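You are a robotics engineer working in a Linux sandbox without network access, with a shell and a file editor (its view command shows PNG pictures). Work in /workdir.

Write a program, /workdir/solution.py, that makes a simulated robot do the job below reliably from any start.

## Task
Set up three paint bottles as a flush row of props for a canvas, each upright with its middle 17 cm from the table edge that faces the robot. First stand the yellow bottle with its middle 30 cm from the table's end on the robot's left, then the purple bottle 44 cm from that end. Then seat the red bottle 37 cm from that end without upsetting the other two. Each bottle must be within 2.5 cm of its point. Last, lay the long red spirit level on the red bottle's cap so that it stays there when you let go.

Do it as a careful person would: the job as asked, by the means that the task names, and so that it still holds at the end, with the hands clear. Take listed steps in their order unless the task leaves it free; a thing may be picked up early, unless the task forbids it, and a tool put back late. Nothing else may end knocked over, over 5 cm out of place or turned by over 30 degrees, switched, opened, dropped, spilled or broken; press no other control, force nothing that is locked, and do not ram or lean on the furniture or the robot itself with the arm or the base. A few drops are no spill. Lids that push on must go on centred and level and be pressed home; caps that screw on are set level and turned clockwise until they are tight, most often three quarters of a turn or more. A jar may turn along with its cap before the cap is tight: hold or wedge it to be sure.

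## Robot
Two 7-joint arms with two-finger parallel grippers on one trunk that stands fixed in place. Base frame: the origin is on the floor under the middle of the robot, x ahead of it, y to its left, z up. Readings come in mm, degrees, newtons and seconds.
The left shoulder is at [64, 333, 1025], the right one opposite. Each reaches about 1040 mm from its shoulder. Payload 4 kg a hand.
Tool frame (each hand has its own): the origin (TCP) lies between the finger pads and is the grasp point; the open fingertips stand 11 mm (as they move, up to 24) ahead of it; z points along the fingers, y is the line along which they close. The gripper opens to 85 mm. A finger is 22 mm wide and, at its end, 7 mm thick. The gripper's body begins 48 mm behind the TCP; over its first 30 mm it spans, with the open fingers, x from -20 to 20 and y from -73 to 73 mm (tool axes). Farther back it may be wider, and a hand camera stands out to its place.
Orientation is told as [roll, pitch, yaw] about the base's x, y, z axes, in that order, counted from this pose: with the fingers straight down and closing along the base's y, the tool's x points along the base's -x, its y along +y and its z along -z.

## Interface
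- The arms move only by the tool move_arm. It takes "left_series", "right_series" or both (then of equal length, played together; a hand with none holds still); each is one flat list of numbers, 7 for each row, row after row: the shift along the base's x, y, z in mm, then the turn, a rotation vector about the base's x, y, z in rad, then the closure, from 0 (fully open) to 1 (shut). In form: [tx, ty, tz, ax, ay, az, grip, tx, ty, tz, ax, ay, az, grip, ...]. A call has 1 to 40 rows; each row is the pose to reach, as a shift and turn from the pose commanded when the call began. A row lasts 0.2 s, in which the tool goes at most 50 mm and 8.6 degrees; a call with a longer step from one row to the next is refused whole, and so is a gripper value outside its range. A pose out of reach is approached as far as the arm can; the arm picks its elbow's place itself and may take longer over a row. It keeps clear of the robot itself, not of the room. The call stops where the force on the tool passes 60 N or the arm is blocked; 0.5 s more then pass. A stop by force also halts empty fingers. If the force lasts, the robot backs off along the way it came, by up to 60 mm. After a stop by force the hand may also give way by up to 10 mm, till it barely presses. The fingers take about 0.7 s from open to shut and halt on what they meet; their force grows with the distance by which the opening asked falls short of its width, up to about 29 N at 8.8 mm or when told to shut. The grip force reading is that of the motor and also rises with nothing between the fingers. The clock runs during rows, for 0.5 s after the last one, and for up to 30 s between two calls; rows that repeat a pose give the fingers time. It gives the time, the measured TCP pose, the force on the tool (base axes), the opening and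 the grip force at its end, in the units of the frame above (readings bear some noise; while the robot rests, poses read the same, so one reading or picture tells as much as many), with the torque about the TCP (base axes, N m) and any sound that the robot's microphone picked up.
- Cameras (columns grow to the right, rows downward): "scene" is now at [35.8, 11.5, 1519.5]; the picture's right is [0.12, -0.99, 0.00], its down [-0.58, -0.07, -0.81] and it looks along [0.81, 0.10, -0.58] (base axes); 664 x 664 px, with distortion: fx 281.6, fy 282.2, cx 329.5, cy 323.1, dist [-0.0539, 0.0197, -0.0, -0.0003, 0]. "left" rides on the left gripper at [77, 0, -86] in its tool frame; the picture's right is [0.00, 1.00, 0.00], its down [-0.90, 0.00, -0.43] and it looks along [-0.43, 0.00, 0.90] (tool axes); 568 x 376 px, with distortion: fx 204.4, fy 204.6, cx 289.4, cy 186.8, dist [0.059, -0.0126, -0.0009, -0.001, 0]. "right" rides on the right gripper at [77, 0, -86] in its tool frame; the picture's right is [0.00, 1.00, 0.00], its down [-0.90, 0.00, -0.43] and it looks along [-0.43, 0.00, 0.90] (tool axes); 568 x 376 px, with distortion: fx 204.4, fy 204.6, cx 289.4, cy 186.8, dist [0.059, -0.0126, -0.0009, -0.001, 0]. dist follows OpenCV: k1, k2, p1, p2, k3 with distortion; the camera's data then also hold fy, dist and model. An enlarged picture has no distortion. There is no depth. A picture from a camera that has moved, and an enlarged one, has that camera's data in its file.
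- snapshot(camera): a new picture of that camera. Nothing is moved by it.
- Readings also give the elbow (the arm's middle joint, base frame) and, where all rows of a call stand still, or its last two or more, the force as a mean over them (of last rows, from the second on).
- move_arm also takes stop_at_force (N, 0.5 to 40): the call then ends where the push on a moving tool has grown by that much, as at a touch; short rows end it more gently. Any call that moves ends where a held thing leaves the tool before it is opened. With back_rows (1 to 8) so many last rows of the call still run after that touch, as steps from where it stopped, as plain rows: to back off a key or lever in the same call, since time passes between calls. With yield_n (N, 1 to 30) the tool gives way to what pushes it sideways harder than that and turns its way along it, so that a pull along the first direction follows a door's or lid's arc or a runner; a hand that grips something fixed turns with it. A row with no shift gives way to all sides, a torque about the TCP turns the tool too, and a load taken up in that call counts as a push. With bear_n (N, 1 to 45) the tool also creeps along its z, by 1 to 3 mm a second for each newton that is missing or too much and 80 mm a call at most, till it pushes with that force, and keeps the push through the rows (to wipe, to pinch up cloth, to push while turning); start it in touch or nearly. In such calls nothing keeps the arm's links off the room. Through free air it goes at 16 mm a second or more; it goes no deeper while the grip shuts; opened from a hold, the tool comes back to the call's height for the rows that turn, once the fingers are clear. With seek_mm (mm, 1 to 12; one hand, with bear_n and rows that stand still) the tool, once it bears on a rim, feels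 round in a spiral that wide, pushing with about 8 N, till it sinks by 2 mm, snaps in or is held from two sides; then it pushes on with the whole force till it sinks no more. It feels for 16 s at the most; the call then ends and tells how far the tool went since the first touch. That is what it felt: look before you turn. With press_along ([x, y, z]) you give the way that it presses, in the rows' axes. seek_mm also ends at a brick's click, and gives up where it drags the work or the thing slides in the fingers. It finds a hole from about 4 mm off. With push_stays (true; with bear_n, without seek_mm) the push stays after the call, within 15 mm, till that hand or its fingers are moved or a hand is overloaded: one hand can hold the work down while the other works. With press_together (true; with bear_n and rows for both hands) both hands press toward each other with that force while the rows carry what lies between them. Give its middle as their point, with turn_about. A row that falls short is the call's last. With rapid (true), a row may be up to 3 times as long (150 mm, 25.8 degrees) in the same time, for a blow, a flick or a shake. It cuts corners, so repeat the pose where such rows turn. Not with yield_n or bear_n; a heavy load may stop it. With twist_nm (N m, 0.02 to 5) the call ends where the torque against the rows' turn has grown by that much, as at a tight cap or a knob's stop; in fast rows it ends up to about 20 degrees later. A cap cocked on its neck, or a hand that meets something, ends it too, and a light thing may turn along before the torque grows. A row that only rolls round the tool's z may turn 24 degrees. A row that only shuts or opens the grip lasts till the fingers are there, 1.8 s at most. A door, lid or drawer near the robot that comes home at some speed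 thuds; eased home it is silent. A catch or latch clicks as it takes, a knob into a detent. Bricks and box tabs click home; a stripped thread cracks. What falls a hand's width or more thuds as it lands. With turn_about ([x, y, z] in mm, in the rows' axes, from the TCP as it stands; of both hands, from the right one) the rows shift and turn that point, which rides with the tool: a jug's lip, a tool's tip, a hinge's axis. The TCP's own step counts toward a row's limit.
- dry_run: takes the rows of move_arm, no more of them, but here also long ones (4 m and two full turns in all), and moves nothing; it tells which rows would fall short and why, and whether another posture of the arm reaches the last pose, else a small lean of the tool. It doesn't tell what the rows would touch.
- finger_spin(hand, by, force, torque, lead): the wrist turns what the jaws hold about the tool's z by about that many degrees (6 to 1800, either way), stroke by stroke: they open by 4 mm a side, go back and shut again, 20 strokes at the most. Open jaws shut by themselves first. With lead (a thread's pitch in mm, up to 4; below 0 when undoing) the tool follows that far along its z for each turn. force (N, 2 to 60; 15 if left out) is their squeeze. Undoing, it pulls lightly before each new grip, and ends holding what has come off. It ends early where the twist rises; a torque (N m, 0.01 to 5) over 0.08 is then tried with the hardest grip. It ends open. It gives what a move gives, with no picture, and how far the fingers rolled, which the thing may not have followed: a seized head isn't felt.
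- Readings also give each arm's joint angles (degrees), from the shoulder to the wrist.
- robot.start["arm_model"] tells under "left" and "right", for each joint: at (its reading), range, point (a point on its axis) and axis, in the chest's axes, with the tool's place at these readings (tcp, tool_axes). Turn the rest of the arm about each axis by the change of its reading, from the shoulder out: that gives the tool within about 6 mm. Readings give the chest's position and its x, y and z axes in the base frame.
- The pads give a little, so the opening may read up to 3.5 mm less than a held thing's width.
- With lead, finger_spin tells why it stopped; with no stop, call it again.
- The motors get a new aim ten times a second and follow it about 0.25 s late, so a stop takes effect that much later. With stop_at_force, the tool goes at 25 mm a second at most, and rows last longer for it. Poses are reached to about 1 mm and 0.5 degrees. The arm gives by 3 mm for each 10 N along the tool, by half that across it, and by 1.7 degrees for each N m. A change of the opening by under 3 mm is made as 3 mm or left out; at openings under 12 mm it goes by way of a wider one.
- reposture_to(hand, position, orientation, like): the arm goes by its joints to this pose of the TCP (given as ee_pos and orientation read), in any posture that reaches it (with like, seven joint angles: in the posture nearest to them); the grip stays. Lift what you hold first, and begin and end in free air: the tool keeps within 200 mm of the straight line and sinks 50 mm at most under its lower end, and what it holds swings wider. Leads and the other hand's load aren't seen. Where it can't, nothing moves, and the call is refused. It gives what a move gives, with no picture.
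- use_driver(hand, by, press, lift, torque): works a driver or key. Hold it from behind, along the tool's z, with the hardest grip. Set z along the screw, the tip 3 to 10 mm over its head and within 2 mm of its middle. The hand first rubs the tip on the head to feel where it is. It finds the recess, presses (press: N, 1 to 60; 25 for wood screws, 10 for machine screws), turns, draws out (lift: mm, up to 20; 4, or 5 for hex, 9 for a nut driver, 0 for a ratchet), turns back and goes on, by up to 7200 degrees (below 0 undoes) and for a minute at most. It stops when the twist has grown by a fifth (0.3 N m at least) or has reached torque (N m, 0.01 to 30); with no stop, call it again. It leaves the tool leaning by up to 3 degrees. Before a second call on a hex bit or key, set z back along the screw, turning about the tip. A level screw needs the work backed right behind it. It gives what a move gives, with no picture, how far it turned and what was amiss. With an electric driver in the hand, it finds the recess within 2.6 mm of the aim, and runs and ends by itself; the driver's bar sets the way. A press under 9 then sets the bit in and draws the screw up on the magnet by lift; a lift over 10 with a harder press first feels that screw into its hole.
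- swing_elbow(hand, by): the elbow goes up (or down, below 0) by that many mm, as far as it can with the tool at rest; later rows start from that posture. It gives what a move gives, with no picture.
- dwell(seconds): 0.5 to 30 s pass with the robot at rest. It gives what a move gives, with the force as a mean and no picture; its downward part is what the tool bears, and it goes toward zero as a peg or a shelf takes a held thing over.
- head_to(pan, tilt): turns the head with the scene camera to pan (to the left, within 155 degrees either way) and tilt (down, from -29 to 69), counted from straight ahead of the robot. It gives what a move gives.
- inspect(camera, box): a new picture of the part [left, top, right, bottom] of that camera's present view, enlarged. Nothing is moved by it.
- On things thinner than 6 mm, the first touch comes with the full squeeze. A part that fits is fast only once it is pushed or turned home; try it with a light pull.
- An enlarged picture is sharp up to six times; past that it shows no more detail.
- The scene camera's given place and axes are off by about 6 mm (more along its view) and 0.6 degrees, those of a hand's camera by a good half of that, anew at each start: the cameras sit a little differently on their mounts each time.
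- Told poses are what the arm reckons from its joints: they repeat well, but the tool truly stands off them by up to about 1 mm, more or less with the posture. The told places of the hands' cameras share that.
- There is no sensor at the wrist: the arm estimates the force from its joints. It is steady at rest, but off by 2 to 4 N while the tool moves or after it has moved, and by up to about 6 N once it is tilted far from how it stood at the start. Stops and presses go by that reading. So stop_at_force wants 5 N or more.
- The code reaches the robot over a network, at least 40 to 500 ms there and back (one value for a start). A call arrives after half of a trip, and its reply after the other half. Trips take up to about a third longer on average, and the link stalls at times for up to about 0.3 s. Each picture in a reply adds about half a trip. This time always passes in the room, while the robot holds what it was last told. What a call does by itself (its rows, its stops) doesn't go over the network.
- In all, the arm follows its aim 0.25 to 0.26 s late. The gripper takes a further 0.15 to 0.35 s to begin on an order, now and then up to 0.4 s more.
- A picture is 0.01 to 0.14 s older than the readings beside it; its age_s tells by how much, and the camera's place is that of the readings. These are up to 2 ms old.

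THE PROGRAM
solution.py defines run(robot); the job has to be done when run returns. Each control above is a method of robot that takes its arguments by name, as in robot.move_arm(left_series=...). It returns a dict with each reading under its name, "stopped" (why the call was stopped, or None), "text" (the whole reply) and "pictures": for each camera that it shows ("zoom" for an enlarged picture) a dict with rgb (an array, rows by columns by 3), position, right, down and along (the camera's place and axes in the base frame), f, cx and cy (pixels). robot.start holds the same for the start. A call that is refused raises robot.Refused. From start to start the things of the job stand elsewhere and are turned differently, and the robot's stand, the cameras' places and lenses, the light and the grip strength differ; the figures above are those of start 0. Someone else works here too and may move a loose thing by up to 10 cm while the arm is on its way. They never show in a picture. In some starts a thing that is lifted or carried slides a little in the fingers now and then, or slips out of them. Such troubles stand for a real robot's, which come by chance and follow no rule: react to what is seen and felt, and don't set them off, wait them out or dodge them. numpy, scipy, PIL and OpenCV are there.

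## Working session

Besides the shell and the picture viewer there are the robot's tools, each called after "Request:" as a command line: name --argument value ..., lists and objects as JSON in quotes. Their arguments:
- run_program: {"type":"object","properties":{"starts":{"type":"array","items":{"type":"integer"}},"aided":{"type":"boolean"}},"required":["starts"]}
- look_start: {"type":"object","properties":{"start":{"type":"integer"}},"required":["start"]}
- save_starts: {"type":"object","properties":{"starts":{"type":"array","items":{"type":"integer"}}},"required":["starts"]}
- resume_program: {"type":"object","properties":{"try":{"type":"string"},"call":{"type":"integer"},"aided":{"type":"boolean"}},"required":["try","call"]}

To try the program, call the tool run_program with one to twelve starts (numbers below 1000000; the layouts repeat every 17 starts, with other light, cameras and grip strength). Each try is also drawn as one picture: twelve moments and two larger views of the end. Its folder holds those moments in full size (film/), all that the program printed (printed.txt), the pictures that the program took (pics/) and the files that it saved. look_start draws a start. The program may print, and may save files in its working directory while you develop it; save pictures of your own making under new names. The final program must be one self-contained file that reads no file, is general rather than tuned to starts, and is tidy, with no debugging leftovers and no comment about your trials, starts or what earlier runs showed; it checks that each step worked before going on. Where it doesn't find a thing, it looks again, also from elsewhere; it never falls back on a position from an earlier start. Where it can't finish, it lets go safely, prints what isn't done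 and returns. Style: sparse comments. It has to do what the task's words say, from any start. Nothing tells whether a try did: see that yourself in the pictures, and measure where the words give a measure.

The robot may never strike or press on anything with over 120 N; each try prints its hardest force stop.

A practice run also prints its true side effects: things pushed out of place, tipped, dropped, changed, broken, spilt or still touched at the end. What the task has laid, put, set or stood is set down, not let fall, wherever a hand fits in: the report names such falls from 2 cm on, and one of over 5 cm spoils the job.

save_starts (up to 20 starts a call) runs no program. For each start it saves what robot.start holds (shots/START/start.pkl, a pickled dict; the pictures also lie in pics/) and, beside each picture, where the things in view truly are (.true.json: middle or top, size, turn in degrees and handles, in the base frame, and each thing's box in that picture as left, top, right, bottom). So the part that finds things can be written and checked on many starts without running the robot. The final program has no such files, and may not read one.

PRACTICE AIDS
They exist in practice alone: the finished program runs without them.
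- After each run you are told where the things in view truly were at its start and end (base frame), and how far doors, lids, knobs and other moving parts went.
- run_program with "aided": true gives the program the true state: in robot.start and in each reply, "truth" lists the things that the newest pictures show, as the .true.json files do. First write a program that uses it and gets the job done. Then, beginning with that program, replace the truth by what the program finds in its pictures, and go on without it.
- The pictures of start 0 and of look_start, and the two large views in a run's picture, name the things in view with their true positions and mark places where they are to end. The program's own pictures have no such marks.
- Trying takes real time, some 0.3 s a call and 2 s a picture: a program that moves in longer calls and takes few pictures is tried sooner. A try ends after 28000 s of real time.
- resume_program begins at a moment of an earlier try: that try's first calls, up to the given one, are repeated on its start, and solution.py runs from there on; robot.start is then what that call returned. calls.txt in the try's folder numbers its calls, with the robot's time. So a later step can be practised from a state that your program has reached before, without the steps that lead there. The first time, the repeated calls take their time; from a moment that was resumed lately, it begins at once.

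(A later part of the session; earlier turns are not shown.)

```bash
cd /workdir; cat src/a_geom.py src/b_see.py
```

```text
"""Stand three paint bottles in a row and balance a spirit level on the middle one."""
import collections
import itertools

import cv2
import numpy as np
from scipy.spatial.transform import Rotation

UP = np.array([0.0, 0.0, 1.0])
TOOL_AT_ZERO = np.diag([-1.0, 1.0, -1.0])
SIDE = {"left": 1, "right": -1}
FULL_OPENING = 85.0
WORKTOP_HEIGHT = 900.0
LIFT = 45.0

ROW_DEPTH = 170.0
ROW = {"yellow": 300.0, "purple": 440.0, "red": 370.0}
FINGER_ROOM = {"yellow": -6.0, "purple": 6.0, "red": 0.0}
NAMES = ("level", *ROW)

BOTTLE_RADIUS, BOTTLE_HEIGHT, CAP_RADIUS = 24.5, 126.0, 14.7
LEVEL_HALF = np.array([225.0, 11.0, 26.0])


class Trouble(Exception):
    """A step failed and may be tried again after a new look."""


def unit(v):
    return v / np.linalg.norm(v)


def direction(heading):
    return np.array([np.cos(np.radians(heading)), np.sin(np.radians(heading)), 0.0])


def heading_of(v):
    return np.degrees(np.arctan2(v[1], v[0]))


def wrap(angle, period=360.0):
    return (angle + period / 2) % period - period / 2


def turn(axis, degrees):
    return Rotation.from_rotvec(np.radians(degrees) * np.asarray(axis, float)).as_matrix()


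def apart(a, b):
    return float(np.hypot(*(a - b)[:2]))


class Pose:
    def __init__(self, p, axes=np.eye(3)):
        self.p, self.axes = np.array(p, float), np.array(axes, float)

    def __matmul__(self, other):
        return Pose(self.place(other.p), self.axes @ other.axes)

    def inverse(self):
        return Pose(-self.p @ self.axes, self.axes.T)

    def place(self, points):
        return np.asarray(points, float) @ self.axes.T + self.p

    def local(self, points):
        return (points - self.p) @ self.axes

    def moved(self, shift):
        return Pose(self.p + shift, self.axes)

    def raised(self, height):
        return self.moved(height * UP)

    def backed(self, distance):
        return self.moved(-distance * self.axes[:, 2])

    def turn_to(self, other):
        return Rotation.from_matrix(other.axes @ self.axes.T).as_rotvec()

    def toward(self, other, share):
        spin = Rotation.from_rotvec(share * self.turn_to(other)).as_matrix()
        return Pose(self.p + share * (other.p - self.p), spin @ self.axes)

    def steps_to(self, other, mm, degrees):
        count = max(np.linalg.norm(other.p - self.p) / mm,
                    np.degrees(np.linalg.norm(self.turn_to(other))) / degrees)
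        return max(1, int(np.ceil(count)))


def tool_pose(p, heading, pitch):
    """Fingers point `pitch` degrees below `heading` and close sideways; the camera is on top."""
    z = np.cos(np.radians(pitch)) * direction(heading) - np.sin(np.radians(pitch)) * UP
    y = direction(heading - 90)
    return Pose(p, np.column_stack([np.cross(y, z), y, z]))


def ring(radius, height, count=16):
    a = np.linspace(0, 2 * np.pi, count, endpoint=False)
    return np.column_stack([radius * np.cos(a), radius * np.sin(a), np.full(count, float(height))])


def lattice(xs, ys, zs):
    return np.array(list(itertools.product(xs, ys, zs)), float)


def hand_parts(opening):
    """Convex pieces of the hand, as points in the tool frame. The two fingertips come first."""
    half = opening / 2
    joint = -77.5 + np.sqrt(57.5 ** 2 - (half - 5.5) ** 2)
    tip = joint + 44.5

    def link(side, width, outline):
        corners = np.array(outline + outline[:1], float)
        edge = np.vstack([np.linspace(a, b, 4, endpoint=False) for a, b in zip(corners, corners[1:])])
        return np.array([(x, side * y, z) for x in (-width, 0, width) for y, z in edge])

    outlines = [(11, [(half, tip), (half + 7.5, tip), (half + 13, joint + 6), (half, joint + 6)]),
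                (14, [(half + 2, joint + 4), (half + 28, joint - 1), (half + 31, joint - 8), (68, -80), (30, -88)]),
                (20, [(half + 2, joint), (half + 13, joint + 2), (20, -78), (7, -75)])]
    parts = [link(side, width, outline) for width, outline in outlines for side in (-1, 1)]
    parts.append(lattice((-20, 0, 20), (-18, -6, 6, 18), (-48, -75)))
    parts.append(np.vstack([ring(40, z) for z in (-78, -100, -120)]))
    parts.append(np.vstack([ring(48, z) for z in range(-140, -341, -25)]))
    parts.append(lattice((-60, -45), (-22, 0, 22), (-124, -104, -84)))
    parts.append(lattice((55, 100), (-22, 0, 22), (-110, -72)))
    parts.append(lattice((45, 78), (-50, 0, 50), (-150, -122)))
    return parts


def shoulder(hand):
    return np.array([60.0, 330.0 * SIDE[hand], 1025.0])


def facing(pose):
    return heading_of(pose.axes[:, 1]) + 90


def twist(hand, pose):
    return abs(wrap(facing(pose) - heading_of(pose.p - shoulder(hand))))


def reachable(hand, pose, slack=0):
    return 310 - slack < np.linalg.norm(pose.backed(310).p - shoulder(hand)) < 716 + slack


def within_reach(hand, pose):
    """`pose`, drawn in toward the shoulder if it is too far off."""
    while not reachable(hand, pose) and apart(pose.p, shoulder(hand)) > 500:
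        pose = pose.moved(-10 * direction(heading_of(pose.p - shoulder(hand))))
    return pose


def box_distance(excess):
    return np.linalg.norm(np.maximum(excess, 0), axis=-1) + np.minimum(excess.max(axis=-1), 0)


class Bottle:
    """The frame's origin is the middle of the foot; z runs to the cap."""
    width, span = 2 * BOTTLE_RADIUS, 120
    mark = BOTTLE_HEIGHT * UP
    surface = np.vstack([ring(BOTTLE_RADIUS, h) for h in (0, 23, 46, 69, 92)] + [ring(15, 110), ring(15, 126)])

    def __init__(self, pose, doubt=0.0):
        self.pose, self.doubt = pose, doubt

    @property
    def middle(self):
        return self.pose.place([0, 0, 62])

    @property
    def upright(self):
        return self.pose.axes[2, 2] > 0.9

    def distance(self, points):
        q = self.pose.local(points)
        radial, height = np.hypot(q[:, 0], q[:, 1]), q[:, 2]
        pieces = [np.column_stack([radial - r, np.abs(height - top / 2) - top / 2])
                  for r, top in ((BOTTLE_RADIUS, 93), (20, 100), (15, BOTTLE_HEIGHT))]
        return np.min([box_distance(piece) for piece in pieces], axis=0)


class Level:
    """The frame's origin is the level's middle; x runs along it, z to the vial's notch."""
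    mark, span = 16 * UP, 280
    surface = lattice(np.linspace(-225, 225, 31), (-11, 11), (-26, 0, 26))

    def __init__(self, pose, doubt=0.0):
        self.pose, self.doubt = pose, doubt

    @property
    def middle(self):
        return self.pose.p

    @property
    def upright(self):
        return abs(self.pose.axes[2, 2]) > 0.7

    @property
    def width(self):
        return 2 * LEVEL_HALF[1 if self.upright else 2]

    @property
    def half_height(self):
        return LEVEL_HALF[2 if self.upright else 1]

    @property
    def heading(self):
        return heading_of(self.pose.axes[:, 0])

    @property
    def underside(self):
        return self.middle - self.half_height * UP

    def distance(self, points):
        return box_distance(np.abs(self.pose.local(points)) - LEVEL_HALF)


class Table:
    span = np.inf

    def __init__(self, corner, heading):
        self.corner, self.heading, self.height = np.array(corner, float), heading, corner[2]
        self.inward, self.rightward = direction(heading), direction(heading - 90)
        self.middle = self.goal("red")

    def point(self, depth, along):
        return self.corner + depth * self.inward + along * self.rightward

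    def coordinates(self, p):
        return (p - self.corner) @ self.inward, (p - self.corner) @ self.rightward

    def lies_behind(self, eye, p):
        """Whether the table top is the backdrop of `p` as seen from `eye`."""
        return p[2] < eye[2] and min(self.coordinates(eye + (p - eye) * (self.height - eye[2]) / (p - eye)[2])) > 40

    def goal(self, colour):
        return self.point(ROW_DEPTH, ROW[colour] + FINGER_ROOM[colour])

    def distance(self, points):
        return points[:, 2] - self.height


def subdivide(path, mm, degrees):
    poses = path[:1]
    for a, b in zip(path, path[1:]):
        count = a.steps_to(b, mm, degrees)
        poses += [a.toward(b, k / count) for k in range(1, count + 1)]
    return poses


def clearance(points, path, things):
    """Least distance from `things` of tool-frame `points` moved along the poses of `path`."""
    cloud = np.vstack([pose.place(points) for pose in subdivide(path, 12, 4)])
    least = 200.0
    for thing in things:
        near = cloud[np.abs(cloud - thing.middle).max(axis=1) < thing.span]
        if len(near):
            least = min(least, thing.distance(near).min())
    return least


def hand_clearance(opening, path, things):
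    return clearance(np.vstack(hand_parts(opening)), path, things)


def loaded_hand(thing, grip):
    """Tool-frame points of the hand and of `thing`, held at the pose `grip`."""
    return np.vstack(hand_parts(thing.width) + [grip.place(thing.surface)])


def route(hand, start, end, lifts, points, things, slack=0):
    """The lowest free way for `points` from the tool pose `start` to one of `lifts` above `end`, or None."""
    best = (0, None)
    for lift in lifts:
        over = end.raised(lift)
        first = within_reach(hand, start.raised(max(0, over.p[2] - start.p[2])))
        ends = min(clearance(points, [pose], things) for pose in (start, over))
        for detour in [[]] + [[over.moved(100 * direction(facing(end) + a))] for a in (0, 180, 40, -40)]:
            path = [start, first, *detour, over]
            if ends > 0 and all(reachable(hand, pose, slack) for pose in path[1:]):
                room = clearance(points, path, things)
                if room > np.clip(ends - 2, 8, 14):
                    return path[1:]
                if room > max(best[0], min(ends - 2, 6) - slack / 4):
                    best = (room, path[1:])
    return best[1]


LAYERS = ("cap", "yellow", "purple", "red", "other", "vial", "seen")
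CAP_SHAPE = np.vstack([ring(CAP_RADIUS, 126, 24), ring(CAP_RADIUS, 110, 24), ring(13.5, 105, 24)])
SHOULDER_SHAPE = np.vstack([ring(13.5, 105, 24), ring(24, 92, 24), ring(24, 80, 24)])
BODY_SHAPE = np.vstack([ring(24.5, 92, 12), ring(24.5, 2, 12)])
BAR_SHAPE = lattice(np.linspace(-217, 217, 15), (-10.8, 10.8), (-26, 26))
VIAL_SHAPE = np.vstack([ring(r, h, 8) for r, h in ((3.3, -20), (5.3, -6), (5.3, 6), (3.3, 20))])[:, ::-1] + 16 * UP
CELL = 4.0

# How well a thing at some pose explains a picture, and whether it is plainly there or plainly not.
Match = collections.namedtuple("Match", "score plain absent")


def ramp(x, zero, one):
    return np.clip((x - zero) / (one - zero), 0, 1)


def climb(score, steps, rounds=5):
    """Pattern search for the offsets that maximise `score`, beginning with `steps`."""
    best, steps = np.zeros(len(steps)), np.diag(np.array(steps, float))
    moves = [sign * step for step in steps for sign in (1, -1)]
    moves += [s * a + t * b for a, b in itertools.combinations(steps, 2) for s in (1, -1) for t in (1, -1)]
    top = score(best)
    for scale in 0.5 ** np.arange(rounds):
        for _ in range(12):
            before = top
            for move in moves:
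                value = score(best + scale * move)
                if value > top:
                    best, top = best + scale * move, value
            if top <= before:
                break
    return best


class View:
    """One picture, undistorted and split into colour layers; the hand and `covers` are blanked out."""

    def __init__(self, picture, wobble, covers=()):
        self.wobble = wobble
        self.camera = Pose(picture["position"], np.column_stack([picture[k] for k in ("right", "down", "along")]))
        self.focal = np.array([picture["f"], picture.get("fy", picture["f"])])
        self.centre = np.array([picture["cx"], picture["cy"]])
        rgb = np.asarray(picture["rgb"], np.float32)
        self.size = np.array(rgb.shape[1::-1])
        seen = np.ones(rgb.shape[:2], np.float32)
        if "dist" in picture:
            lens = np.array([[self.focal[0], 0, self.centre[0]], [0, self.focal[1], self.centre[1]], [0, 0, 1]])
            rgb, seen = (cv2.undistort(image, lens, np.array(picture["dist"], float)) for image in (rgb, seen))
        self.seen = (seen > 0.99).astype(np.uint8)
        for cover in covers:
            self.blank(self.seen, cover, 3)
        rgb = cv2.GaussianBlur(rgb, (0, 0), 0.8) + 5
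        pixels = rgb[self.seen > 0][::5]
        low, high = np.percentile(pixels.sum(axis=1), [70, 90])
        rgb /= np.median(pixels[(pixels.sum(axis=1) >= low) & (pixels.sum(axis=1) <= high)], axis=0)
        self.light = rgb.max(axis=2)
        redness, blueness = np.log(rgb[..., 0] / rgb[..., 1]), np.log(rgb[..., 2] / rgb[..., 1])
        tint = np.hypot(redness + 0.02, blueness - 0.08)
        yellow = ramp(blueness, -0.45, -0.95) * ramp(redness, -0.05, 0.08) * ramp(redness, 0.5, 0.35)
        purple = ramp(blueness, 0.25, 0.5) * ramp(redness, 0.0, 0.12) * ramp(blueness - redness, 0, 0.2)
        red = (ramp(redness, 0.15, 0.5) * ramp(blueness + 0.45 * redness, -0.05, 0.1)
               * ramp(redness - 2 * blueness, -0.1, 0.1))
        other = ramp(tint, 0.3, 0.5) * np.clip(1 - yellow - purple - red, 0, 1)
        cap = ramp(self.light - 1.5 * np.clip(blueness, -0.1, 0.16), 0.68, 0.42) * ramp(tint, 0.36, 0.2)
        vial = ramp(blueness, -0.2, -0.55) * ramp(redness, 0.05, -0.1)
        self.layers = np.dstack([cap, yellow, purple, red, other, vial, np.ones_like(cap)]) * self.seen[..., None]
        self.integrate()

    def integrate(self):
        sums = np.cumsum(self.layers, axis=1) - self.layers / 2
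        self.sums = np.pad(sums, ((1, 1), (0, 0), (0, 0))).astype(np.float32)

    def project(self, points):
        q = self.camera.local(points)
        return q[..., :2] / np.maximum(q[..., 2:], 3) * self.focal + self.centre

    def outline(self, points):
        ahead = points[self.camera.local(points)[:, 2] > 10]
        corners = self.project(ahead) if len(ahead) > 2 else np.array([[-9, -9], [-9, -5], [-5, -9]])
        return cv2.convexHull(corners.astype(np.float32))[:, 0]

    def blank(self, image, points, margin):
        corners = np.round(self.outline(points)).astype(np.int32)
        cv2.fillConvexPoly(image, corners, 0)
        cv2.polylines(image, [corners], True, 0, 2 * margin + 1)

    def ignore(self, points, layer="seen"):
        """Blank out what shows as `layer` within the outline of `points`."""
        keep = np.ones_like(self.seen)
        self.blank(keep, points, 3)
        self.layers[(keep == 0) & (self.layers[..., LAYERS.index(layer)] > 0.1)] = 0
        self.integrate()

    def content(self, polygon):
        """The sum of each layer inside a convex polygon, by Green's theorem."""
        if polygon is not None and (polygon.min() < 0 or (polygon >= self.size).any()):
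            frame = np.array([[0, 0], [1, 0], [1, 1], [0, 1]]) * self.size - 0.5
            polygon = common(polygon, frame.astype(np.float32))
        if polygon is None:
            return dict.fromkeys(LAYERS, 0.0)
        loop = np.vstack([polygon, polygon[:1]])
        way = np.append(0, np.cumsum(np.linalg.norm(np.diff(loop, axis=0), axis=1)))
        at = np.union1d(way, np.arange(0, way[-1], 1.0))
        x, y = (np.interp(at, way, loop[:, k]).astype(np.float32) for k in (0, 1))
        values = cv2.remap(self.sums, (x[1:] + x[:-1])[None] / 2, (y[1:] + y[:-1])[None] / 2 + 1,
                           cv2.INTER_LINEAR, borderMode=cv2.BORDER_REPLICATE)[0]
        sign = np.sign(cv2.contourArea(polygon, oriented=True))
        return dict(zip(LAYERS, sign * np.diff(y) @ values))

    def sample(self, image, points):
        u = self.project(points).astype(np.float32)
        return cv2.remap(np.ascontiguousarray(image, np.float32), u[..., 0], u[..., 1], cv2.INTER_LINEAR)

    def plan(self, layer, points):
        return self.sample(self.layers[..., LAYERS.index(layer)], points)

    def doubt(self, p):
        return 2 + self.wobble * np.linalg.norm(p - self.camera.p)


def common(a, b):
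    area, polygon = cv2.intersectConvexConvex(a, b)
    return polygon[:, 0] if area > 0.5 and polygon is not None else None


def camera_offset(view, tool, opening):
    """How far a hand's camera sits off its told place (tool axes), from the edges of the open fingertips."""
    half, tip = opening / 2, 8.0
    edges = [(lattice([11], half + np.linspace(1.5, 5.5, 6), [tip]), unit(np.array([1, 0, 1]))),
             (lattice(np.linspace(-8, 8, 6), [half], [tip]), np.array([0, -1, 0])),
             (lattice([-11], [half], tip - np.linspace(4, 26, 6)), np.array([0, -1, 0]))]
    inside, outside = (tool.place(np.vstack([(points + step * normal) * [1, side, 1]
                                             for points, normal in edges for side in (1, -1)])) for step in (-0.8, 0.8))
    light, best = np.log(np.clip(view.light, 0.15, 0.8)), np.zeros(3)
    for steps in (np.linspace(-14, 14, 29), np.linspace(-1, 1, 11)):
        offsets = best + lattice(steps, steps, steps)
        shifts = (offsets @ tool.axes.T)[:, None]
        contrast = view.sample(light, outside - shifts) - view.sample(light, inside - shifts)
        scores = np.sqrt(np.maximum(contrast.reshape(len(offsets), 6, -1).mean(axis=2), 0)).mean(axis=1)
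        best = offsets[scores.argmax()]
    return best if scores.max() > 0.62 else None


def table_cells(table):
    depth, along = np.meshgrid(np.arange(-40, 680, CELL), np.arange(-40, 1000, CELL), indexing="ij")
    return table.point(depth[..., None], along[..., None])


def stamp(image, angle, length, width, offset=0.0):
    """Mean of a table map over a rectangle that lies `offset` from each cell, along `angle`."""
    reach = int((length / 2 + abs(offset)) / CELL) + int(width / 2 / CELL) + 1
    depth, right = np.mgrid[-reach:reach + 1, -reach:reach + 1] * CELL
    c, s = direction(angle)[:2]
    kernel = (np.abs(depth * c - right * s - offset) <= length / 2) & (np.abs(depth * s + right * c) <= width / 2)
    return cv2.filter2D(image, -1, (kernel / kernel.sum()).astype(np.float32), borderType=cv2.BORDER_CONSTANT)


def peaks(response, count, least):
    response, found = response.copy(), []
    while len(found) < count and response.max() > least:
        row, column = np.unravel_index(response.argmax(), response.shape)
        found.append((row, column))
        response[max(0, row - 10):row + 11, max(0, column - 10):column + 11] = -1
    return found


def edge_line(view, origin, heading, across, along, angles):
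    """Offset and heading of the line where the dark floor gives way to the table top, and its contrast."""
    best = (-1.0, 0.0, heading)
    for angle in heading + np.asarray(angles):
        points = origin + across[:, None, None] * direction(angle) + along[:, None] * direction(angle + 90)
        light, seen = view.sample(np.minimum(view.light, 0.9), points), view.sample(view.seen, points) > 0.99
        near, far = (np.where(np.roll(seen, k, 0) & np.roll(seen, -k, 0),
                              np.roll(light, -k, 0) - np.roll(light, k, 0), 0).mean(axis=1) for k in (2, 8))
        rise = np.minimum(near, far + 0.05)[8:-8]
        k = int(rise.argmax())
        if rise[k] > best[0]:
            weight = np.maximum(near[k + 5:k + 12], 0) ** 2
            best = (rise[k], weight @ across[k + 5:k + 12] / max(weight.sum(), 1e-9), angle)
    return best


def find_table(view, guess, spread, swing):
    """The table's near left corner and heading, at the height of `guess` and within `spread` of it."""
    across = np.arange(-spread - 16, spread + 16, 2.0)
    middle = guess.point(0, 370)
    along = np.arange(-420, 330, 6.0)
    _, _, heading = edge_line(view, middle, guess.heading, across, along, np.arange(-swing, swing + 0.1, 0.5))
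    front, depth, heading = edge_line(view, middle, heading, across, along, np.arange(-0.5, 0.51, 0.1))
    corner = middle + depth * direction(heading) + 370 * direction(heading + 90)
    end, offset, _ = edge_line(view, corner, heading - 90, across, np.arange(10, 290, 4.0), [0])
    if min(front, end) < 0.1:
        return None
    return Table(corner + offset * direction(heading - 90), heading)


def bottle_match(view, pose, colour):
    top, shoulder_line = view.outline(pose.place(CAP_SHAPE)), view.outline(pose.place(SHOULDER_SHAPE))
    cap, rim, both = view.content(top), view.content(shoulder_line), view.content(common(top, shoulder_line))
    body = view.content(view.outline(pose.place(BODY_SHAPE)))
    painted, shown = rim[colour] - both[colour], rim["seen"] - both["seen"]
    score = cap["cap"] - 0.4 * cap["seen"] + painted - shown / 2 + 0.3 * body[colour]
    plain = (cap["seen"] > 0.7 * cv2.contourArea(top) and shown > 0.15 * cap["seen"]
             and cap["cap"] > 0.38 * cap["seen"] and painted > 0.65 * shown)
    return Match(score, plain, rim["seen"] > 0.7 * cv2.contourArea(shoulder_line) and body[colour] < 0.1 * shown)


def level_match(view, pose):
    bar, vial = view.content(view.outline(pose.place(BAR_SHAPE))), view.content(view.outline(pose.place(VIAL_SHAPE)))
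    score = bar["red"] + bar["vial"] - bar["seen"] / 2 + 2 * vial["vial"] - vial["seen"]
    plain = bar["red"] > 0.6 * bar["seen"] and vial["vial"] > 0.3 * vial["seen"] > 3
    return Match(score, plain, bar["seen"] > 1500 and bar["red"] < 0.3 * bar["seen"])


def match(view, name, pose):
    return level_match(view, pose) if name == "level" else bottle_match(view, pose, name)


def lying(middle, heading):
    axes = np.column_stack([-UP, direction(heading + 90), direction(heading)])
    return Pose(middle - 62 * direction(heading), axes)


def resting(underside, heading, roll):
    """A level on its edge (roll 0) or on one of its faces (90, -90)."""
    return Pose(underside + LEVEL_HALF[1 if roll else 2] * UP, turn(UP, heading) @ turn([1, 0, 0], roll))


def refit(view, name, pose):
    """The best match near `pose`, by sliding and turning the thing on what it rests on."""
    if name != "level" and Bottle(pose).upright:
        def moved(d):
            return pose.moved([d[0], d[1], 0])
        return moved(climb(lambda d: match(view, name, moved(d)).score, (4, 4)))
    along = pose.axes[:, 0 if name == "level" else 2]
    pivot = pose.p if name == "level" else pose.place([0, 0, 105])

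    def turned(d):
        spin = turn(UP, d[2])
        return Pose(pivot + spin @ (pose.p - pivot) + d[0] * along + d[1] * np.cross(UP, along), spin @ pose.axes)
    steps = (8, 4, 1.5) if name == "level" else (4, 4, 8)
    return turned(climb(lambda d: match(view, name, turned(d)).score, steps))


def fit_held(view, name, tool, pose):
    """The pose of a held thing that was gripped at `pose` and may have slid or swung between the fingers."""
    side = tool.axes[:, 1]

    def slid(d):
        swing = turn(side, d[3])
        shift = -d[0] * UP + d[1] * np.cross(UP, side) + d[2] * side
        return Pose(tool.p + swing @ (pose.p + shift - tool.p), swing @ pose.axes)

    def score(d):
        return match(view, name, slid(d)).score
    starts = [np.array([drop, 0, 0, swing]) for drop in (0, 25) for swing in (0, -12, 12)]
    return slid(max((start + climb(lambda d: score(start + d), (6, 4, 2, 4), 4) for start in starts), key=score))


def cap_map(view, cells):
    cap = view.plan("cap", cells)
    return stamp(cap, 0, 16, 16) * (1.2 - stamp(cap, 0, 70, 70))


def standing_guesses(view, table, colour, count):
    cells = table_cells(table)
    response = cap_map(view, cells + 120 * UP) * stamp(view.plan(colour, cells + 88 * UP), 0, 44, 44)
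    return [Pose(cells[at]) for at in peaks(response, count, 0.08)]


def lying_guesses(view, table, colour):
    cells = table_cells(table) + BOTTLE_RADIUS * UP
    cap, paint = cap_map(view, cells), view.plan(colour, cells)
    angles = np.arange(0, 360, 20)
    response = np.dstack([cap * stamp(paint, a, 20, 44, -28) * (1 + stamp(paint, a, 80, 44, -76)) for a in angles])
    spots = peaks(response.max(axis=2), 2, 0.25)
    headings = [table.heading + angles[response[at].argmax()] for at in spots]
    return [lying(cells[at] - 50 * direction(heading), heading) for at, heading in zip(spots, headings)]


def level_guesses(view, table, rolls):
    cells = table_cells(table)
    red, seen, vial = (view.plan(layer, cells + 36 * UP) for layer in ("red", "seen", "vial"))
    angles = np.arange(0, 180, 4)
    response = np.array([stamp(red + vial - seen / 2, a, 434, 20) for a in angles]) + 0.4 * stamp(vial, 0, 20, 20)
    k, row, column = np.unravel_index(response.argmax(), response.shape)
    return [resting(cells[row, column], table.heading + angles[k], roll) for roll in rolls if response.max() > 0.1]


def sightings(view, table, name, guesses):
    """The things on the table that `guesses` plainly lead to, the best match first."""
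    found = []
    for guess in guesses:
        pose = refit(view, name, guess)
        thing, fit = (Level if name == "level" else Bottle)(pose, view.doubt(pose.p)), match(view, name, pose)
        if fit.plain and fit.score > 0 and min(table.coordinates(thing.middle)) > -10:
            found.append((fit.score * (1.0 if thing.upright else 0.87), thing))
    return [thing for _, thing in sorted(found, key=lambda entry: -entry[0])]
```

```bash
cd /workdir; cat src/c_arm.py; cat src/z_dev.py src/z_test.py
```

```text
REST_JOINTS = [-42, 5, 0, 77, -8, 75, 21]


class Arms:
    def __init__(self, robot):
        self.robot, self.state = robot, robot.start
        self.closure = dict.fromkeys(SIDE, 0.0)
        self.held_width = None

    def pose(self, hand):
        spin = Rotation.from_euler("xyz", self.state[hand + "_orientation"], degrees=True).as_matrix()
        return Pose(self.state[hand + "_ee_pos"], spin @ TOOL_AT_ZERO)

    def opening(self, hand):
        return self.state[hand + "_gripper_width"]

    def series(self, hand, poses):
        start = self.pose(hand)
        rows = [[*(pose.p - start.p), *start.turn_to(pose), self.closure[hand]] for pose in poses]
        return {hand + "_series": np.ravel(rows).tolist()}

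    def can_follow(self, hand, path):
        poses = subdivide([self.pose(hand), *path], 400, 30)[1:]
        return len(poses) <= 40 and "fall short" not in self.robot.dry_run(**self.series(hand, poses))["text"]

    def play(self, hand, poses, **options):
        self.state = self.robot.move_arm(**self.series(hand, poses), **options)
        if self.held_width and self.opening(hand) < self.held_width - 7:
            raise Trouble("it slipped out of the fingers")
        return self.state["stopped"]

    def move(self, hand, *path, speed=40.0):
        """Go through the poses of `path` on straight legs; `speed` is in mm a row."""
        for goal in path:
            for _ in range(4):
                start = self.pose(hand)
                count = start.steps_to(goal, speed / 1.5, min(8.0, speed / 4) / 1.5)
                shares = np.arange(1, count + 1) / count
                stopped = self.play(hand, [start.toward(goal, s * s * (3 - 2 * s)) for s in shares[:40]])
                if stopped:
                    raise Trouble(stopped.split(";")[0])
                if self.pose(hand).steps_to(goal, 4, 2) == 1:
                    break
            else:
                raise Trouble("the arm can't reach a pose")

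    def touch(self, hand, shift, force):
        """Move slowly by `shift`; True if something was met on the way."""
        start = self.pose(hand)
        goal = start.moved(shift)
        count = min(40, start.steps_to(goal, 5, 8))
        return bool(self.play(hand, [start.toward(goal, (k + 1) / count) for k in range(count)], stop_at_force=force))

    def wait(self, seconds):
        self.state = self.robot.dwell(seconds=seconds)

    def fingers(self, hand, opening):
        self.closure[hand] = float(np.clip(1 - opening / FULL_OPENING, 0, 1))
        self.held_width = None
        self.play(hand, [self.pose(hand)])

    def grip(self, hand, width):
        self.fingers(hand, 0)
        if abs(self.opening(hand) - width + 1) > 5:
            raise Trouble(f"the fingers closed to {self.opening(hand)} mm, not on {width} mm")
        self.held_width = self.opening(hand)

    def wound_up(self, hand):
        joints = self.state[hand + "_joint angles"]
        return abs(joints[2]) > 45 or abs(joints[4]) > 75

    def unfold(self, hand):
        """Go to the rest pose in a posture that is far from the joints' limits."""
        pose = rest_pose(hand)
        angles = Rotation.from_matrix(pose.axes @ TOOL_AT_ZERO).as_euler("xyz", degrees=True)
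        self.state = self.robot.reposture_to(hand=hand, position=pose.p.tolist(), orientation=angles.tolist(),
                                             like=REST_JOINTS)


def rest_pose(hand):
    return tool_pose([440, 600 * SIDE[hand], 1210], 20 * SIDE[hand], 65)


class Scene:
    """Where the table and the things are believed to be, and the looks that keep this up to date."""

    def __init__(self, robot, arms):
        self.robot, self.arms = robot, arms
        self.table, self.things, self.lost = None, {}, set(NAMES)
        self.camera_offsets, self.head_offset = {hand: [] for hand in SIDE}, np.zeros(3)

    def others(self, *names):
        return [thing for name, thing in self.things.items() if name not in names]

    def hand_view(self, hand):
        picture = self.robot.snapshot(camera=hand)["pictures"][hand]
        tool, opening, offsets = self.arms.pose(hand), self.arms.opening(hand), self.camera_offsets[hand]
        if opening > FULL_OPENING - 2 and len(offsets) < 5 and self.table.lies_behind(picture["position"], tool.p):
            offset = camera_offset(View(picture, 0), tool, opening)
            offsets += [] if offset is None else [offset]
        if offsets:
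            picture = dict(picture, position=picture["position"] + tool.axes @ np.median(offsets, axis=0))
        return View(picture, 0.01, [tool.place(part) for part in hand_parts(opening)[:8]])

    def head_view(self, pan=0, tilt=42):
        self.robot.head_to(pan=pan, tilt=tilt)
        lens = self.robot.start["pictures"]["scene"]
        box = [int(lens[centre] + side * 0.62 * lens["f"]) for side in (-1, 1) for centre in ("cx", "cy")]
        picture = self.robot.inspect(camera="scene", box=box)["pictures"]["zoom"]
        return View(dict(picture, position=picture["position"] + self.head_offset), 0.025)

    def note(self, name, new):
        old = self.things.get(name)
        if (old is None or name in self.lost or new.doubt <= old.doubt or new.upright != old.upright
                or np.linalg.norm(new.middle - old.middle) > new.doubt + old.doubt):
            self.things[name] = new
        self.lost.discard(name)

    def hidden(self, view, name):
        ray = np.linspace(view.camera.p, self.things[name].middle + 25 * UP, 200)
        return any(thing.distance(ray).min() < 12 for thing in self.others(name))

    def guesses(self, view, name, fallen):
        if name == "level":
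            return level_guesses(view, self.table, (0, 90, -90) if fallen else (0,))
        return standing_guesses(view, self.table, name, 3) + (lying_guesses(view, self.table, name) if fallen else [])

    def is_aloft(self, thing):
        return thing.middle[2] > self.table.height + 100

    def is_borne(self, thing):
        return not self.is_aloft(thing) or apart(thing.middle, self.things["red"].middle) < 15 + thing.doubt / 2

    def follow(self, view, name, thorough):
        """Find a thing in `view` and return it. Only a thorough search also tries it as fallen over."""
        old, found = self.things.get(name), []
        on_cap = [old] if name == "level" and old and self.is_aloft(old) else []
        if name not in self.lost:
            found, hidden = sightings(view, self.table, name, [old.pose]), self.hidden(view, name)
            gone = not self.is_borne(found[0]) if found else match(view, name, old.pose).absent
            if gone and not hidden:
                self.lost.add(name)
            elif hidden or on_cap:
                thorough = False
        if thorough or name in self.lost:
            guesses = [thing.pose for thing in found or on_cap] + self.guesses(view, name, thorough)
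            found = sightings(view, self.table, name, guesses)
        new = next(filter(self.is_borne, found), None)
        if new:
            self.note(name, new)
        return new

    def update(self, view, names=NAMES, thorough=()):
        found = {}
        for name in NAMES:
            if name == "yellow" and "level" in self.things:
                view.ignore(self.things["level"].pose.place(BAR_SHAPE), "red")
            if name in names:
                found[name] = self.follow(view, name, name in thorough)
        return found

    def note_bystanders(self, view):
        for guess in standing_guesses(view, self.table, "other", 6):
            for bottle in sightings(view, self.table, "other", [guess]):
                same = [name for name, thing in self.things.items() if apart(thing.middle, bottle.middle) < 45]
                if not any(name in NAMES for name in same):
                    self.note(same[0] if same else f"bystander {len(self.things)}", bottle)

    def look(self, hand, target=None):
        """Update from the hand's camera, and from the head's if something has gone; returns `target` if seen."""
        view = self.hand_view(hand)
        found = self.update(view, thorough=[target])
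        self.note_bystanders(view)
        if self.lost:
            self.update(self.head_view(), list(self.lost))
        return found.get(target)


import pickle,time as _time
LOG=None
def log(*a):
    global LOG
    LOG=LOG or open('log.txt','w'); print(*a,file=LOG,flush=True)
TN={'yellow paint bottle':'yellow','violet paint bottle':'purple','red paint bottle':'red','spirit level':'level'}
class Spy:
    def __init__(s,robot): s.r=robot; s.start=robot.start; s.Refused=robot.Refused; s.n=0; s.last={}; s.truth=robot.start.get('truth'); s.job=None
    def __getattr__(s,k):
        f=getattr(s.r,k)
        def g(**kw):
            r=f(**kw); s.n+=1; s.truth=r.get('truth')
            if k=='dry_run': log(s.n,k,r['text'][:200]); return r
            if 'clock' in r and k not in('snapshot','inspect','head_to'):
                h=kw.get('hand') or ('right' if 'right_series' in kw else 'left' if 'left_series' in kw else s.job.hand or 'left')
                log(s.n,k,h,r['clock'],r[h+'_ee_pos'],r[h+'_orientation'],'w',r[h+'_gripper_width'],'F',r[h+'_ft_force'],'J',[round(j) for j in r[h+'_joint angles']],(r['stopped'] or '')[:80],[l for l in r['text'].split('\n') if 'sound' in l or 'short' in l or 'heard' in l] or '')
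            for t in s.truth or []:
                if t['name'] in TN:
                    v=(t['centre'],t['yaw'],t['tilt'])
                    if s.last.get(t['name'])!=v: log('      T',TN[t['name']],*v)
                    s.last[t['name']]=v
            if k in('snapshot','inspect'):
                cam='zoom' if k=='inspect' else kw['camera']; j=s.job; h=cam if cam in SIDE else 'left'
                log(s.n,k,cam)
                pickle.dump(dict(tag='',cam=cam,pic=r['pictures'][cam],truth=r.get('truth'),last=dict(s.last),tool=(j.arms.pose(h).p,j.arms.pose(h).axes),opening=j.arms.opening(h),table=None if j.table is None else (j.table.corner,j.table.heading),things={n:(type(t).__name__,t.pose.p,t.pose.axes,t.doubt) for n,t in j.things.items()},lost=set(j.scene.lost),offsets={k:list(v) for k,v in j.scene.camera_offsets.items()},load=j.load and j.load.name),open(f'v{s.n:03d}.pkl','wb'))
            return r
        return g
def _r(v): return np.round(v,1).tolist()
def _wrap(cls,name,after=None):
    f=getattr(cls,name)
    def g(s,*a,**k):
        if after is None: log('>>',name,[x for x in a if isinstance(x,(str,int,float))])
        r=f(s,*a,**k)
        if after: after(s,r,*a)
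        return r
    setattr(cls,name,g)
for _n in ('overview','stand_bottle','clear_away','balance_level','put_back','free_hand','take','raise_bottle','put'): _wrap(Job,_n)
def _f(s,r,view,name,th):
    if r or name in s.lost or th: log('      see',name,'thorough' if th else '',(_r(r.middle),'up' if r.upright else 'LYING',round(r.doubt)) if r else None,'LOST' if name in s.lost else '','belief',_r(s.things[name].middle) if name in s.things else None)
_wrap(Scene,'follow',_f)
_wrap(Job,'see_load',lambda s,r:log('      load slide %.1f'%r[1],'mid',_r(type(s.things[s.load.name])(r[0]).middle)))
_wrap(Job,'survey',lambda s,r:(log('TABLE',_r(s.table.corner),round(s.table.heading,2),_r(s.scene.camera_offsets['left']),{n:_r(t.middle) for n,t in s.things.items()})))
_print=print
def print(*a,**k):
    _print(*a,**k)
    if not k: log('PRINT',*a)
_Job=Job
def Job(robot):
    spy=Spy(robot); spy.job=_Job(spy); return spy.job


def run(robot):
    arms=Arms(robot)
    arms.unfold('right')
    def dry(hand,poses):
        start,rows=arms.pose(hand),[]
        for pose in poses: rows+=[*(pose.p-start.p),*start.turn_to(pose),0]
        try:
            r=robot.dry_run(**{hand+'_series':[float(v) for v in rows]})
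            print({k:v for k,v in r.items() if k!='pictures'})
        except robot.Refused as e: print('refused',e)
    a=tool_pose([650,-150,1150],0,60)
    dry('right',[a,a.raised(-150)])
    dry('right',[a,a.moved([500,0,0]),a])
    dry('right',[a]+[Pose(a.p,a.axes@turn([0,0,1],t)) for t in (60,120,180,240)])
    dry('right',[a]+[Pose(a.p,a.axes@turn([0,0,1],-t)) for t in (60,120,180,240)])
    print(robot.start['arm_model']['right'])
```

```bash
cd /workdir; sed -n 1,270p src/d_job.py
```

```text
BOTTLE_LIFTS = (LIFT, 70, 85, 100, 145)
LEVEL_SHIFTS = (0, 12, -12, 24, -24, 36, -36)
BOTTLE_GRIPS = [*itertools.product((60, 68, 76, 84), range(44, 9, -4)), (84, 52), (84, 60)]
SPARE = 22
AWKWARD = 45

# One pick and place: the opening to come in with, the tool's poses at both ends and the heights to carry at.
Move = collections.namedtuple("Move", "hand opening pick end lifts")

# `grip` is the thing's pose in the tool frame, `first_seen` the same as the hand's camera had it at the start.
Load = collections.namedtuple("Load", "name origin grip first_seen")


def carried_along(pose, before, after):
    """The grasp `pose` of the thing `before`, slid and turned on the table to suit it as `after`."""
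    if isinstance(after, Level):
        spin = wrap(after.heading - before.heading, 180)
    else:
        spin = 0 if after.upright else heading_of(after.pose.axes[:, 2]) - heading_of(before.pose.axes[:, 2])
    return Pose(after.middle, turn(UP, spin)) @ pose.moved(-before.middle)


def can_carry(move, thing, things):
    points = loaded_hand(thing, move.pick.inverse() @ thing.pose)
    return route(move.hand, move.pick.raised(move.lifts[0]), move.end, move.lifts, points, things) is not None


def bottle_grasp(foot, heading, pitch, height):
    return tool_pose(foot + height * UP - 12 * direction(heading), heading, pitch)


def best_bottle_grasp(hand, foot, pitch, height, opening, wish, margin, things):
    """The cost and pose of the best grasp of a bottle at `foot`, from about the heading `wish`."""
    best = (np.inf, None)
    for off in sorted(range(-70, 71, 7), key=abs):
        pose = bottle_grasp(foot, wish + off, pitch, height)
        if abs(off) / 5 < best[0] and all(reachable(hand, p) for p in (pose, pose.raised(LIFT), pose.backed(95))):
            room = hand_clearance(opening, [pose, pose.backed(95)], things)
            cost = abs(off) / 5 + 2 * max(0, margin - room)
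            if room > 2 and cost < best[0] and hand_clearance(FULL_OPENING, [pose.backed(95)], things) > 4:
                best = (cost, pose)
    return best


def lying_grasps(bottle, things):
    """Free grasps of a fallen bottle from above, as (hand, pose); those that suit it standing come first."""
    for lean, roll in itertools.product((30, 15, 42, 0, -15, -30, -45), (0, 18, -18)):
        pose = bottle.pose @ bottle_grasp(np.zeros(3), roll, lean, 62)
        path = [pose, pose.backed(95)]
        hands = [hand for hand in SIDE if all(reachable(hand, p) for p in path + [pose.raised(LIFT)])]
        if hands and hand_clearance(bottle.width + SPARE, path, things) > 2:
            yield from ((hand, pose) for hand in hands)


def can_be_raised(bottle, things):
    """Whether a bottle that lies like this is clear of `things` and has a grasp to stand it up by."""
    _, pose = next(lying_grasps(bottle, things), (None, None))
    return (pose is not None and pose.axes[:, 2] @ bottle.pose.axes[:, 2] < -0.2
            and clearance(bottle.surface, [bottle.pose.raised(30)], things) > 20)


def level_grasps(level, things, shifts):
    """Free grasps of `level` as (cost, hand, pose), the best first."""
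    found = []
    for heading, pitch, shift in itertools.product((level.heading, level.heading + 180), (62, 70, 78), shifts):
        pose = tool_pose(level.underside + shift * direction(heading) + (35 if level.upright else 27) * UP, heading, pitch)
        path = [pose, pose.backed(95)]
        hands = [hand for hand in SIDE if twist(hand, pose) < 115 and all(reachable(hand, p) for p in path)]
        room = hand_clearance(level.width + SPARE, path, things) if hands else 0
        for hand in hands if room > 4 else ():
            cost = 2 * max(0, 16 - room) + abs(shift) / 3 + (pitch - 62) / 4 + twist(hand, pose) / 15
            found.append((cost + apart(pose.p, shoulder(hand)) / 100, hand, pose))
    return sorted(found, key=lambda grasp: grasp[0])


def level_move(level, hand, pick, underside, heading, lifts, things):
    """The move that lays `level` at `underside` with the hand facing `heading`, or None if it isn't free."""
    spin = turn(UP, heading - facing(pick))
    end = Pose(underside + spin @ (pick.p - level.underside), spin @ pick.axes)
    move, way_out = Move(hand, level.width + SPARE, pick, end, lifts), [end, end.backed(95)]
    if (twist(hand, end) < 115 and all(reachable(hand, pose) for pose in way_out)
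            and hand_clearance(level.width + 7, way_out, things) > 4 and can_carry(move, level, things)):
        return move
    return None


class Job:
    def __init__(self, robot):
        self.robot, self.arms = robot, Arms(robot)
        self.scene = Scene(robot, self.arms)
        self.things, self.others = self.scene.things, self.scene.others
        self.hand, self.load, self.surveyed, self.clearings = None, None, False, 0

    @property
    def table(self):
        return self.scene.table

    @property
    def tool(self):
        return self.arms.pose(self.hand)

    @property
    def row(self):
        return {name: Bottle(Pose(self.table.goal(name))) for name in ROW}

    # Looking round

    def lookout(self, hand, depth, along):
        height, pitch = (300, 65) if depth < 100 else (260, 50)
        pose = tool_pose(self.table.point(depth, along) + height * UP, self.table.heading, pitch)
        self.travel(hand, within_reach(hand, pose))
        return self.scene.hand_view(hand)

    def survey(self):
        """Find the table roughly from the head, measure it with the left hand's camera and note what is on it."""
        self.park()
        for pan, tilt in ((0, 42), (15, 48), (-10, 36)):
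            wide = self.scene.head_view(pan, tilt)
            rough = find_table(wide, Table([500, 370, WORKTOP_HEIGHT], 0), 220, 20)
            if rough:
                break
        else:
            raise Trouble("the table's corner can't be seen")
        self.scene.table = rough
        views = [self.lookout("left", depth, along) for depth, along in ((170, 240), (15, 480), (15, 150))]
        far, near = (find_table(view, rough, 70, 5) for view in views[1:])
        if far and near:
            # Two views agree on the table's end only at the right height; a small mismatch is camera error.
            slopes = [near.coordinates(view.camera.p)[1] / (view.camera.p[2] - near.height) for view in views[1:]]
            rise = near.coordinates(far.corner)[1] / (slopes[1] - slopes[0])
            rise -= np.clip(rise, -15, 15)
            near = find_table(views[2], Table(near.corner + rise * UP, near.heading), 70, 2)
        if near is None:
            raise Trouble("the table's corner can't be measured")
        self.scene.table, self.surveyed = near, True
        self.scene.head_offset = near.middle - rough.middle
        wide.camera = wide.camera.moved(self.scene.head_offset)
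        for view in [wide] + views:
            self.scene.update(view)
            self.scene.note_bystanders(view)

    def overview(self):
        """Find everything anew: from the head with the arms aside, then from elsewhere."""
        self.park()
        view = self.scene.head_view()
        self.scene.update(view, thorough=NAMES)
        self.scene.note_bystanders(view)
        for pan, tilt in ((-25, 45), (20, 48), (0, 30)):
            if self.scene.lost:
                self.scene.update(self.scene.head_view(pan, tilt), list(self.scene.lost), NAMES)
        for hand, depth, along in (("left", 100, 200), ("left", 200, 370), ("right", 200, 480), ("right", 100, 700)):
            if self.scene.lost:
                self.scene.update(self.lookout(hand, depth, along), list(self.scene.lost), NAMES)

    # Moving the hands

    def overhead(self, hand, pose):
        return within_reach(hand, pose.raised(max(0, self.table.height + 240 - pose.p[2])))

    def travel(self, hand, goal):
        """Bring the empty hand to `goal`, over the things on the table; the other hand makes room."""
        if self.hand != hand:
            self.park()
        self.hand = hand
        start, opening, things = self.tool, self.arms.opening(hand), self.others()
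        needed = min(40, *(hand_clearance(opening, [pose], things) for pose in (start, goal))) - 3
        if apart(start.p, goal.p) > 130 or hand_clearance(opening, [start, goal], things) < needed:
            for end in (start, goal):
                if end.steps_to(self.overhead(hand, end), 5, 5) > 1:
                    self.arms.move(hand, self.overhead(hand, end))
        self.arms.move(hand, goal, speed=30 if goal.p[2] < self.table.height + 240 else 45)

    def park(self):
        if self.hand:
            self.travel(self.hand, rest_pose(self.hand))
            self.arms.unfold(self.hand)
        self.hand = None

    def approach(self, name, move):
        """Close in on a thing while watching it; False if things have moved and a new plan is needed."""
        hand, opening, pose = move[:3]
        if self.arms.wound_up(hand):
            self.park()
        self.travel(hand, pose.backed(95))
        for back, leeway in ((55, 25), (0, 8)):
            before, planned = self.things[name], pose
            seen = self.scene.look(hand, name)
            if seen is None:
                self.scene.lost.add(name)
                raise Trouble(f"the {name} isn't where it was")
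            self.things[name], pose = seen, carried_along(planned, before, seen)
            if (planned.steps_to(pose, leeway, leeway) > 1 or seen.upright != before.upright
                    or hand_clearance(opening, [self.tool, pose], self.others(name)) < 1):
                if not back:
                    self.arms.move(hand, self.tool.backed(40), speed=20)
                return False
            if back:
                self.arms.fingers(hand, opening)
            self.arms.move(hand, pose.backed(back), speed=15)
        return True

    def take(self, name):
        thing = self.things[name]
        self.arms.grip(self.hand, thing.width)
        grip = self.tool.inverse() @ thing.pose
        grip.p[1] -= (self.tool.inverse().place(thing.middle))[1]
        seen = fit_held(self.scene.hand_view(self.hand), name, self.tool, self.tool @ grip)
        self.load = Load(name, self.tool, grip, self.tool.inverse() @ seen)

    def see_load(self):
        """The held thing's present pose and how far it has slid in the fingers."""
        name, _, grip, first_seen = self.load
        tool, view, thing = self.tool, self.scene.hand_view(self.hand), self.things[name]
        pose = fit_held(view, name, tool, tool @ grip) @ first_seen.inverse() @ grip
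        view.ignore(pose.place(thing.surface))
        self.scene.update(view, [other for other in NAMES if other != name])
        return pose, np.linalg.norm(pose.place(thing.mark) - (tool @ grip).place(thing.mark))

    def check_load(self):
        pose, slide = self.see_load()
        if slide > 13 or (self.load.name == "level" and abs(pose.axes[2, 0]) > 0.08):
            raise Trouble(f"the {self.load.name} slid in the fingers")

    def fetch(self, name, move):
        """Take a thing to above the end of `move`, no higher than is needed; False if a new plan is needed."""
        if not self.approach(name, move):
            return False
        self.take(name)
        self.arms.move(self.hand, self.tool.raised(move.lifts[0]), speed=20)
        self.check_load()
        points = loaded_hand(self.things[name], self.load.grip)
        path = route(self.hand, self.tool, move.end, move.lifts, points, self.others(name), slack=10)
        if path is None:
            raise Trouble(f"no free way to carry the {name}")
        if path[0].p[2] > self.tool.p[2] + 10:
            self.arms.move(self.hand, path[0], speed=25)
            self.check_load()
        self.arms.move(self.hand, *path[1:], speed=25)
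        return True

    def transfer(self, name, move):
        rest = move.end @ move.pick.inverse() @ self.things[name].pose
        if self.fetch(name, move):
            self.check_load()
            self.put(move.end, rest)

    def lower(self, height):
        """Lower the load until it bears; returns how far above `height` the tool is then, None if it doesn't."""
        for attempt, force in enumerate((6.0, 7.0, 8.0, 9.0)):
            before = self.tool.p[2]
            if not self.arms.touch(self.hand, (height - 14 - before) * UP, force):
                return None
            early = self.tool.p[2] - height
            if early < 4 or (attempt and before - self.tool.p[2] < 2):
                return early
        return None

    def set_down(self, height):
        """True if the load comes to rest with the tool at `height`, or as much higher as it has slid."""
        early = self.lower(height)
        return early is not None and (early < 14 or early < self.see_load()[1] + 12)

    def let_go(self):
        name, pose = self.load.name, self.tool
        thing, things = self.things[name], self.others(name)
        self.arms.fingers(self.hand, thing.width + 7)
        self.things[name], self.load = type(thing)(pose @ self.load.grip, 10.0), None
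        way_out = [pose, pose.backed(95)]
```

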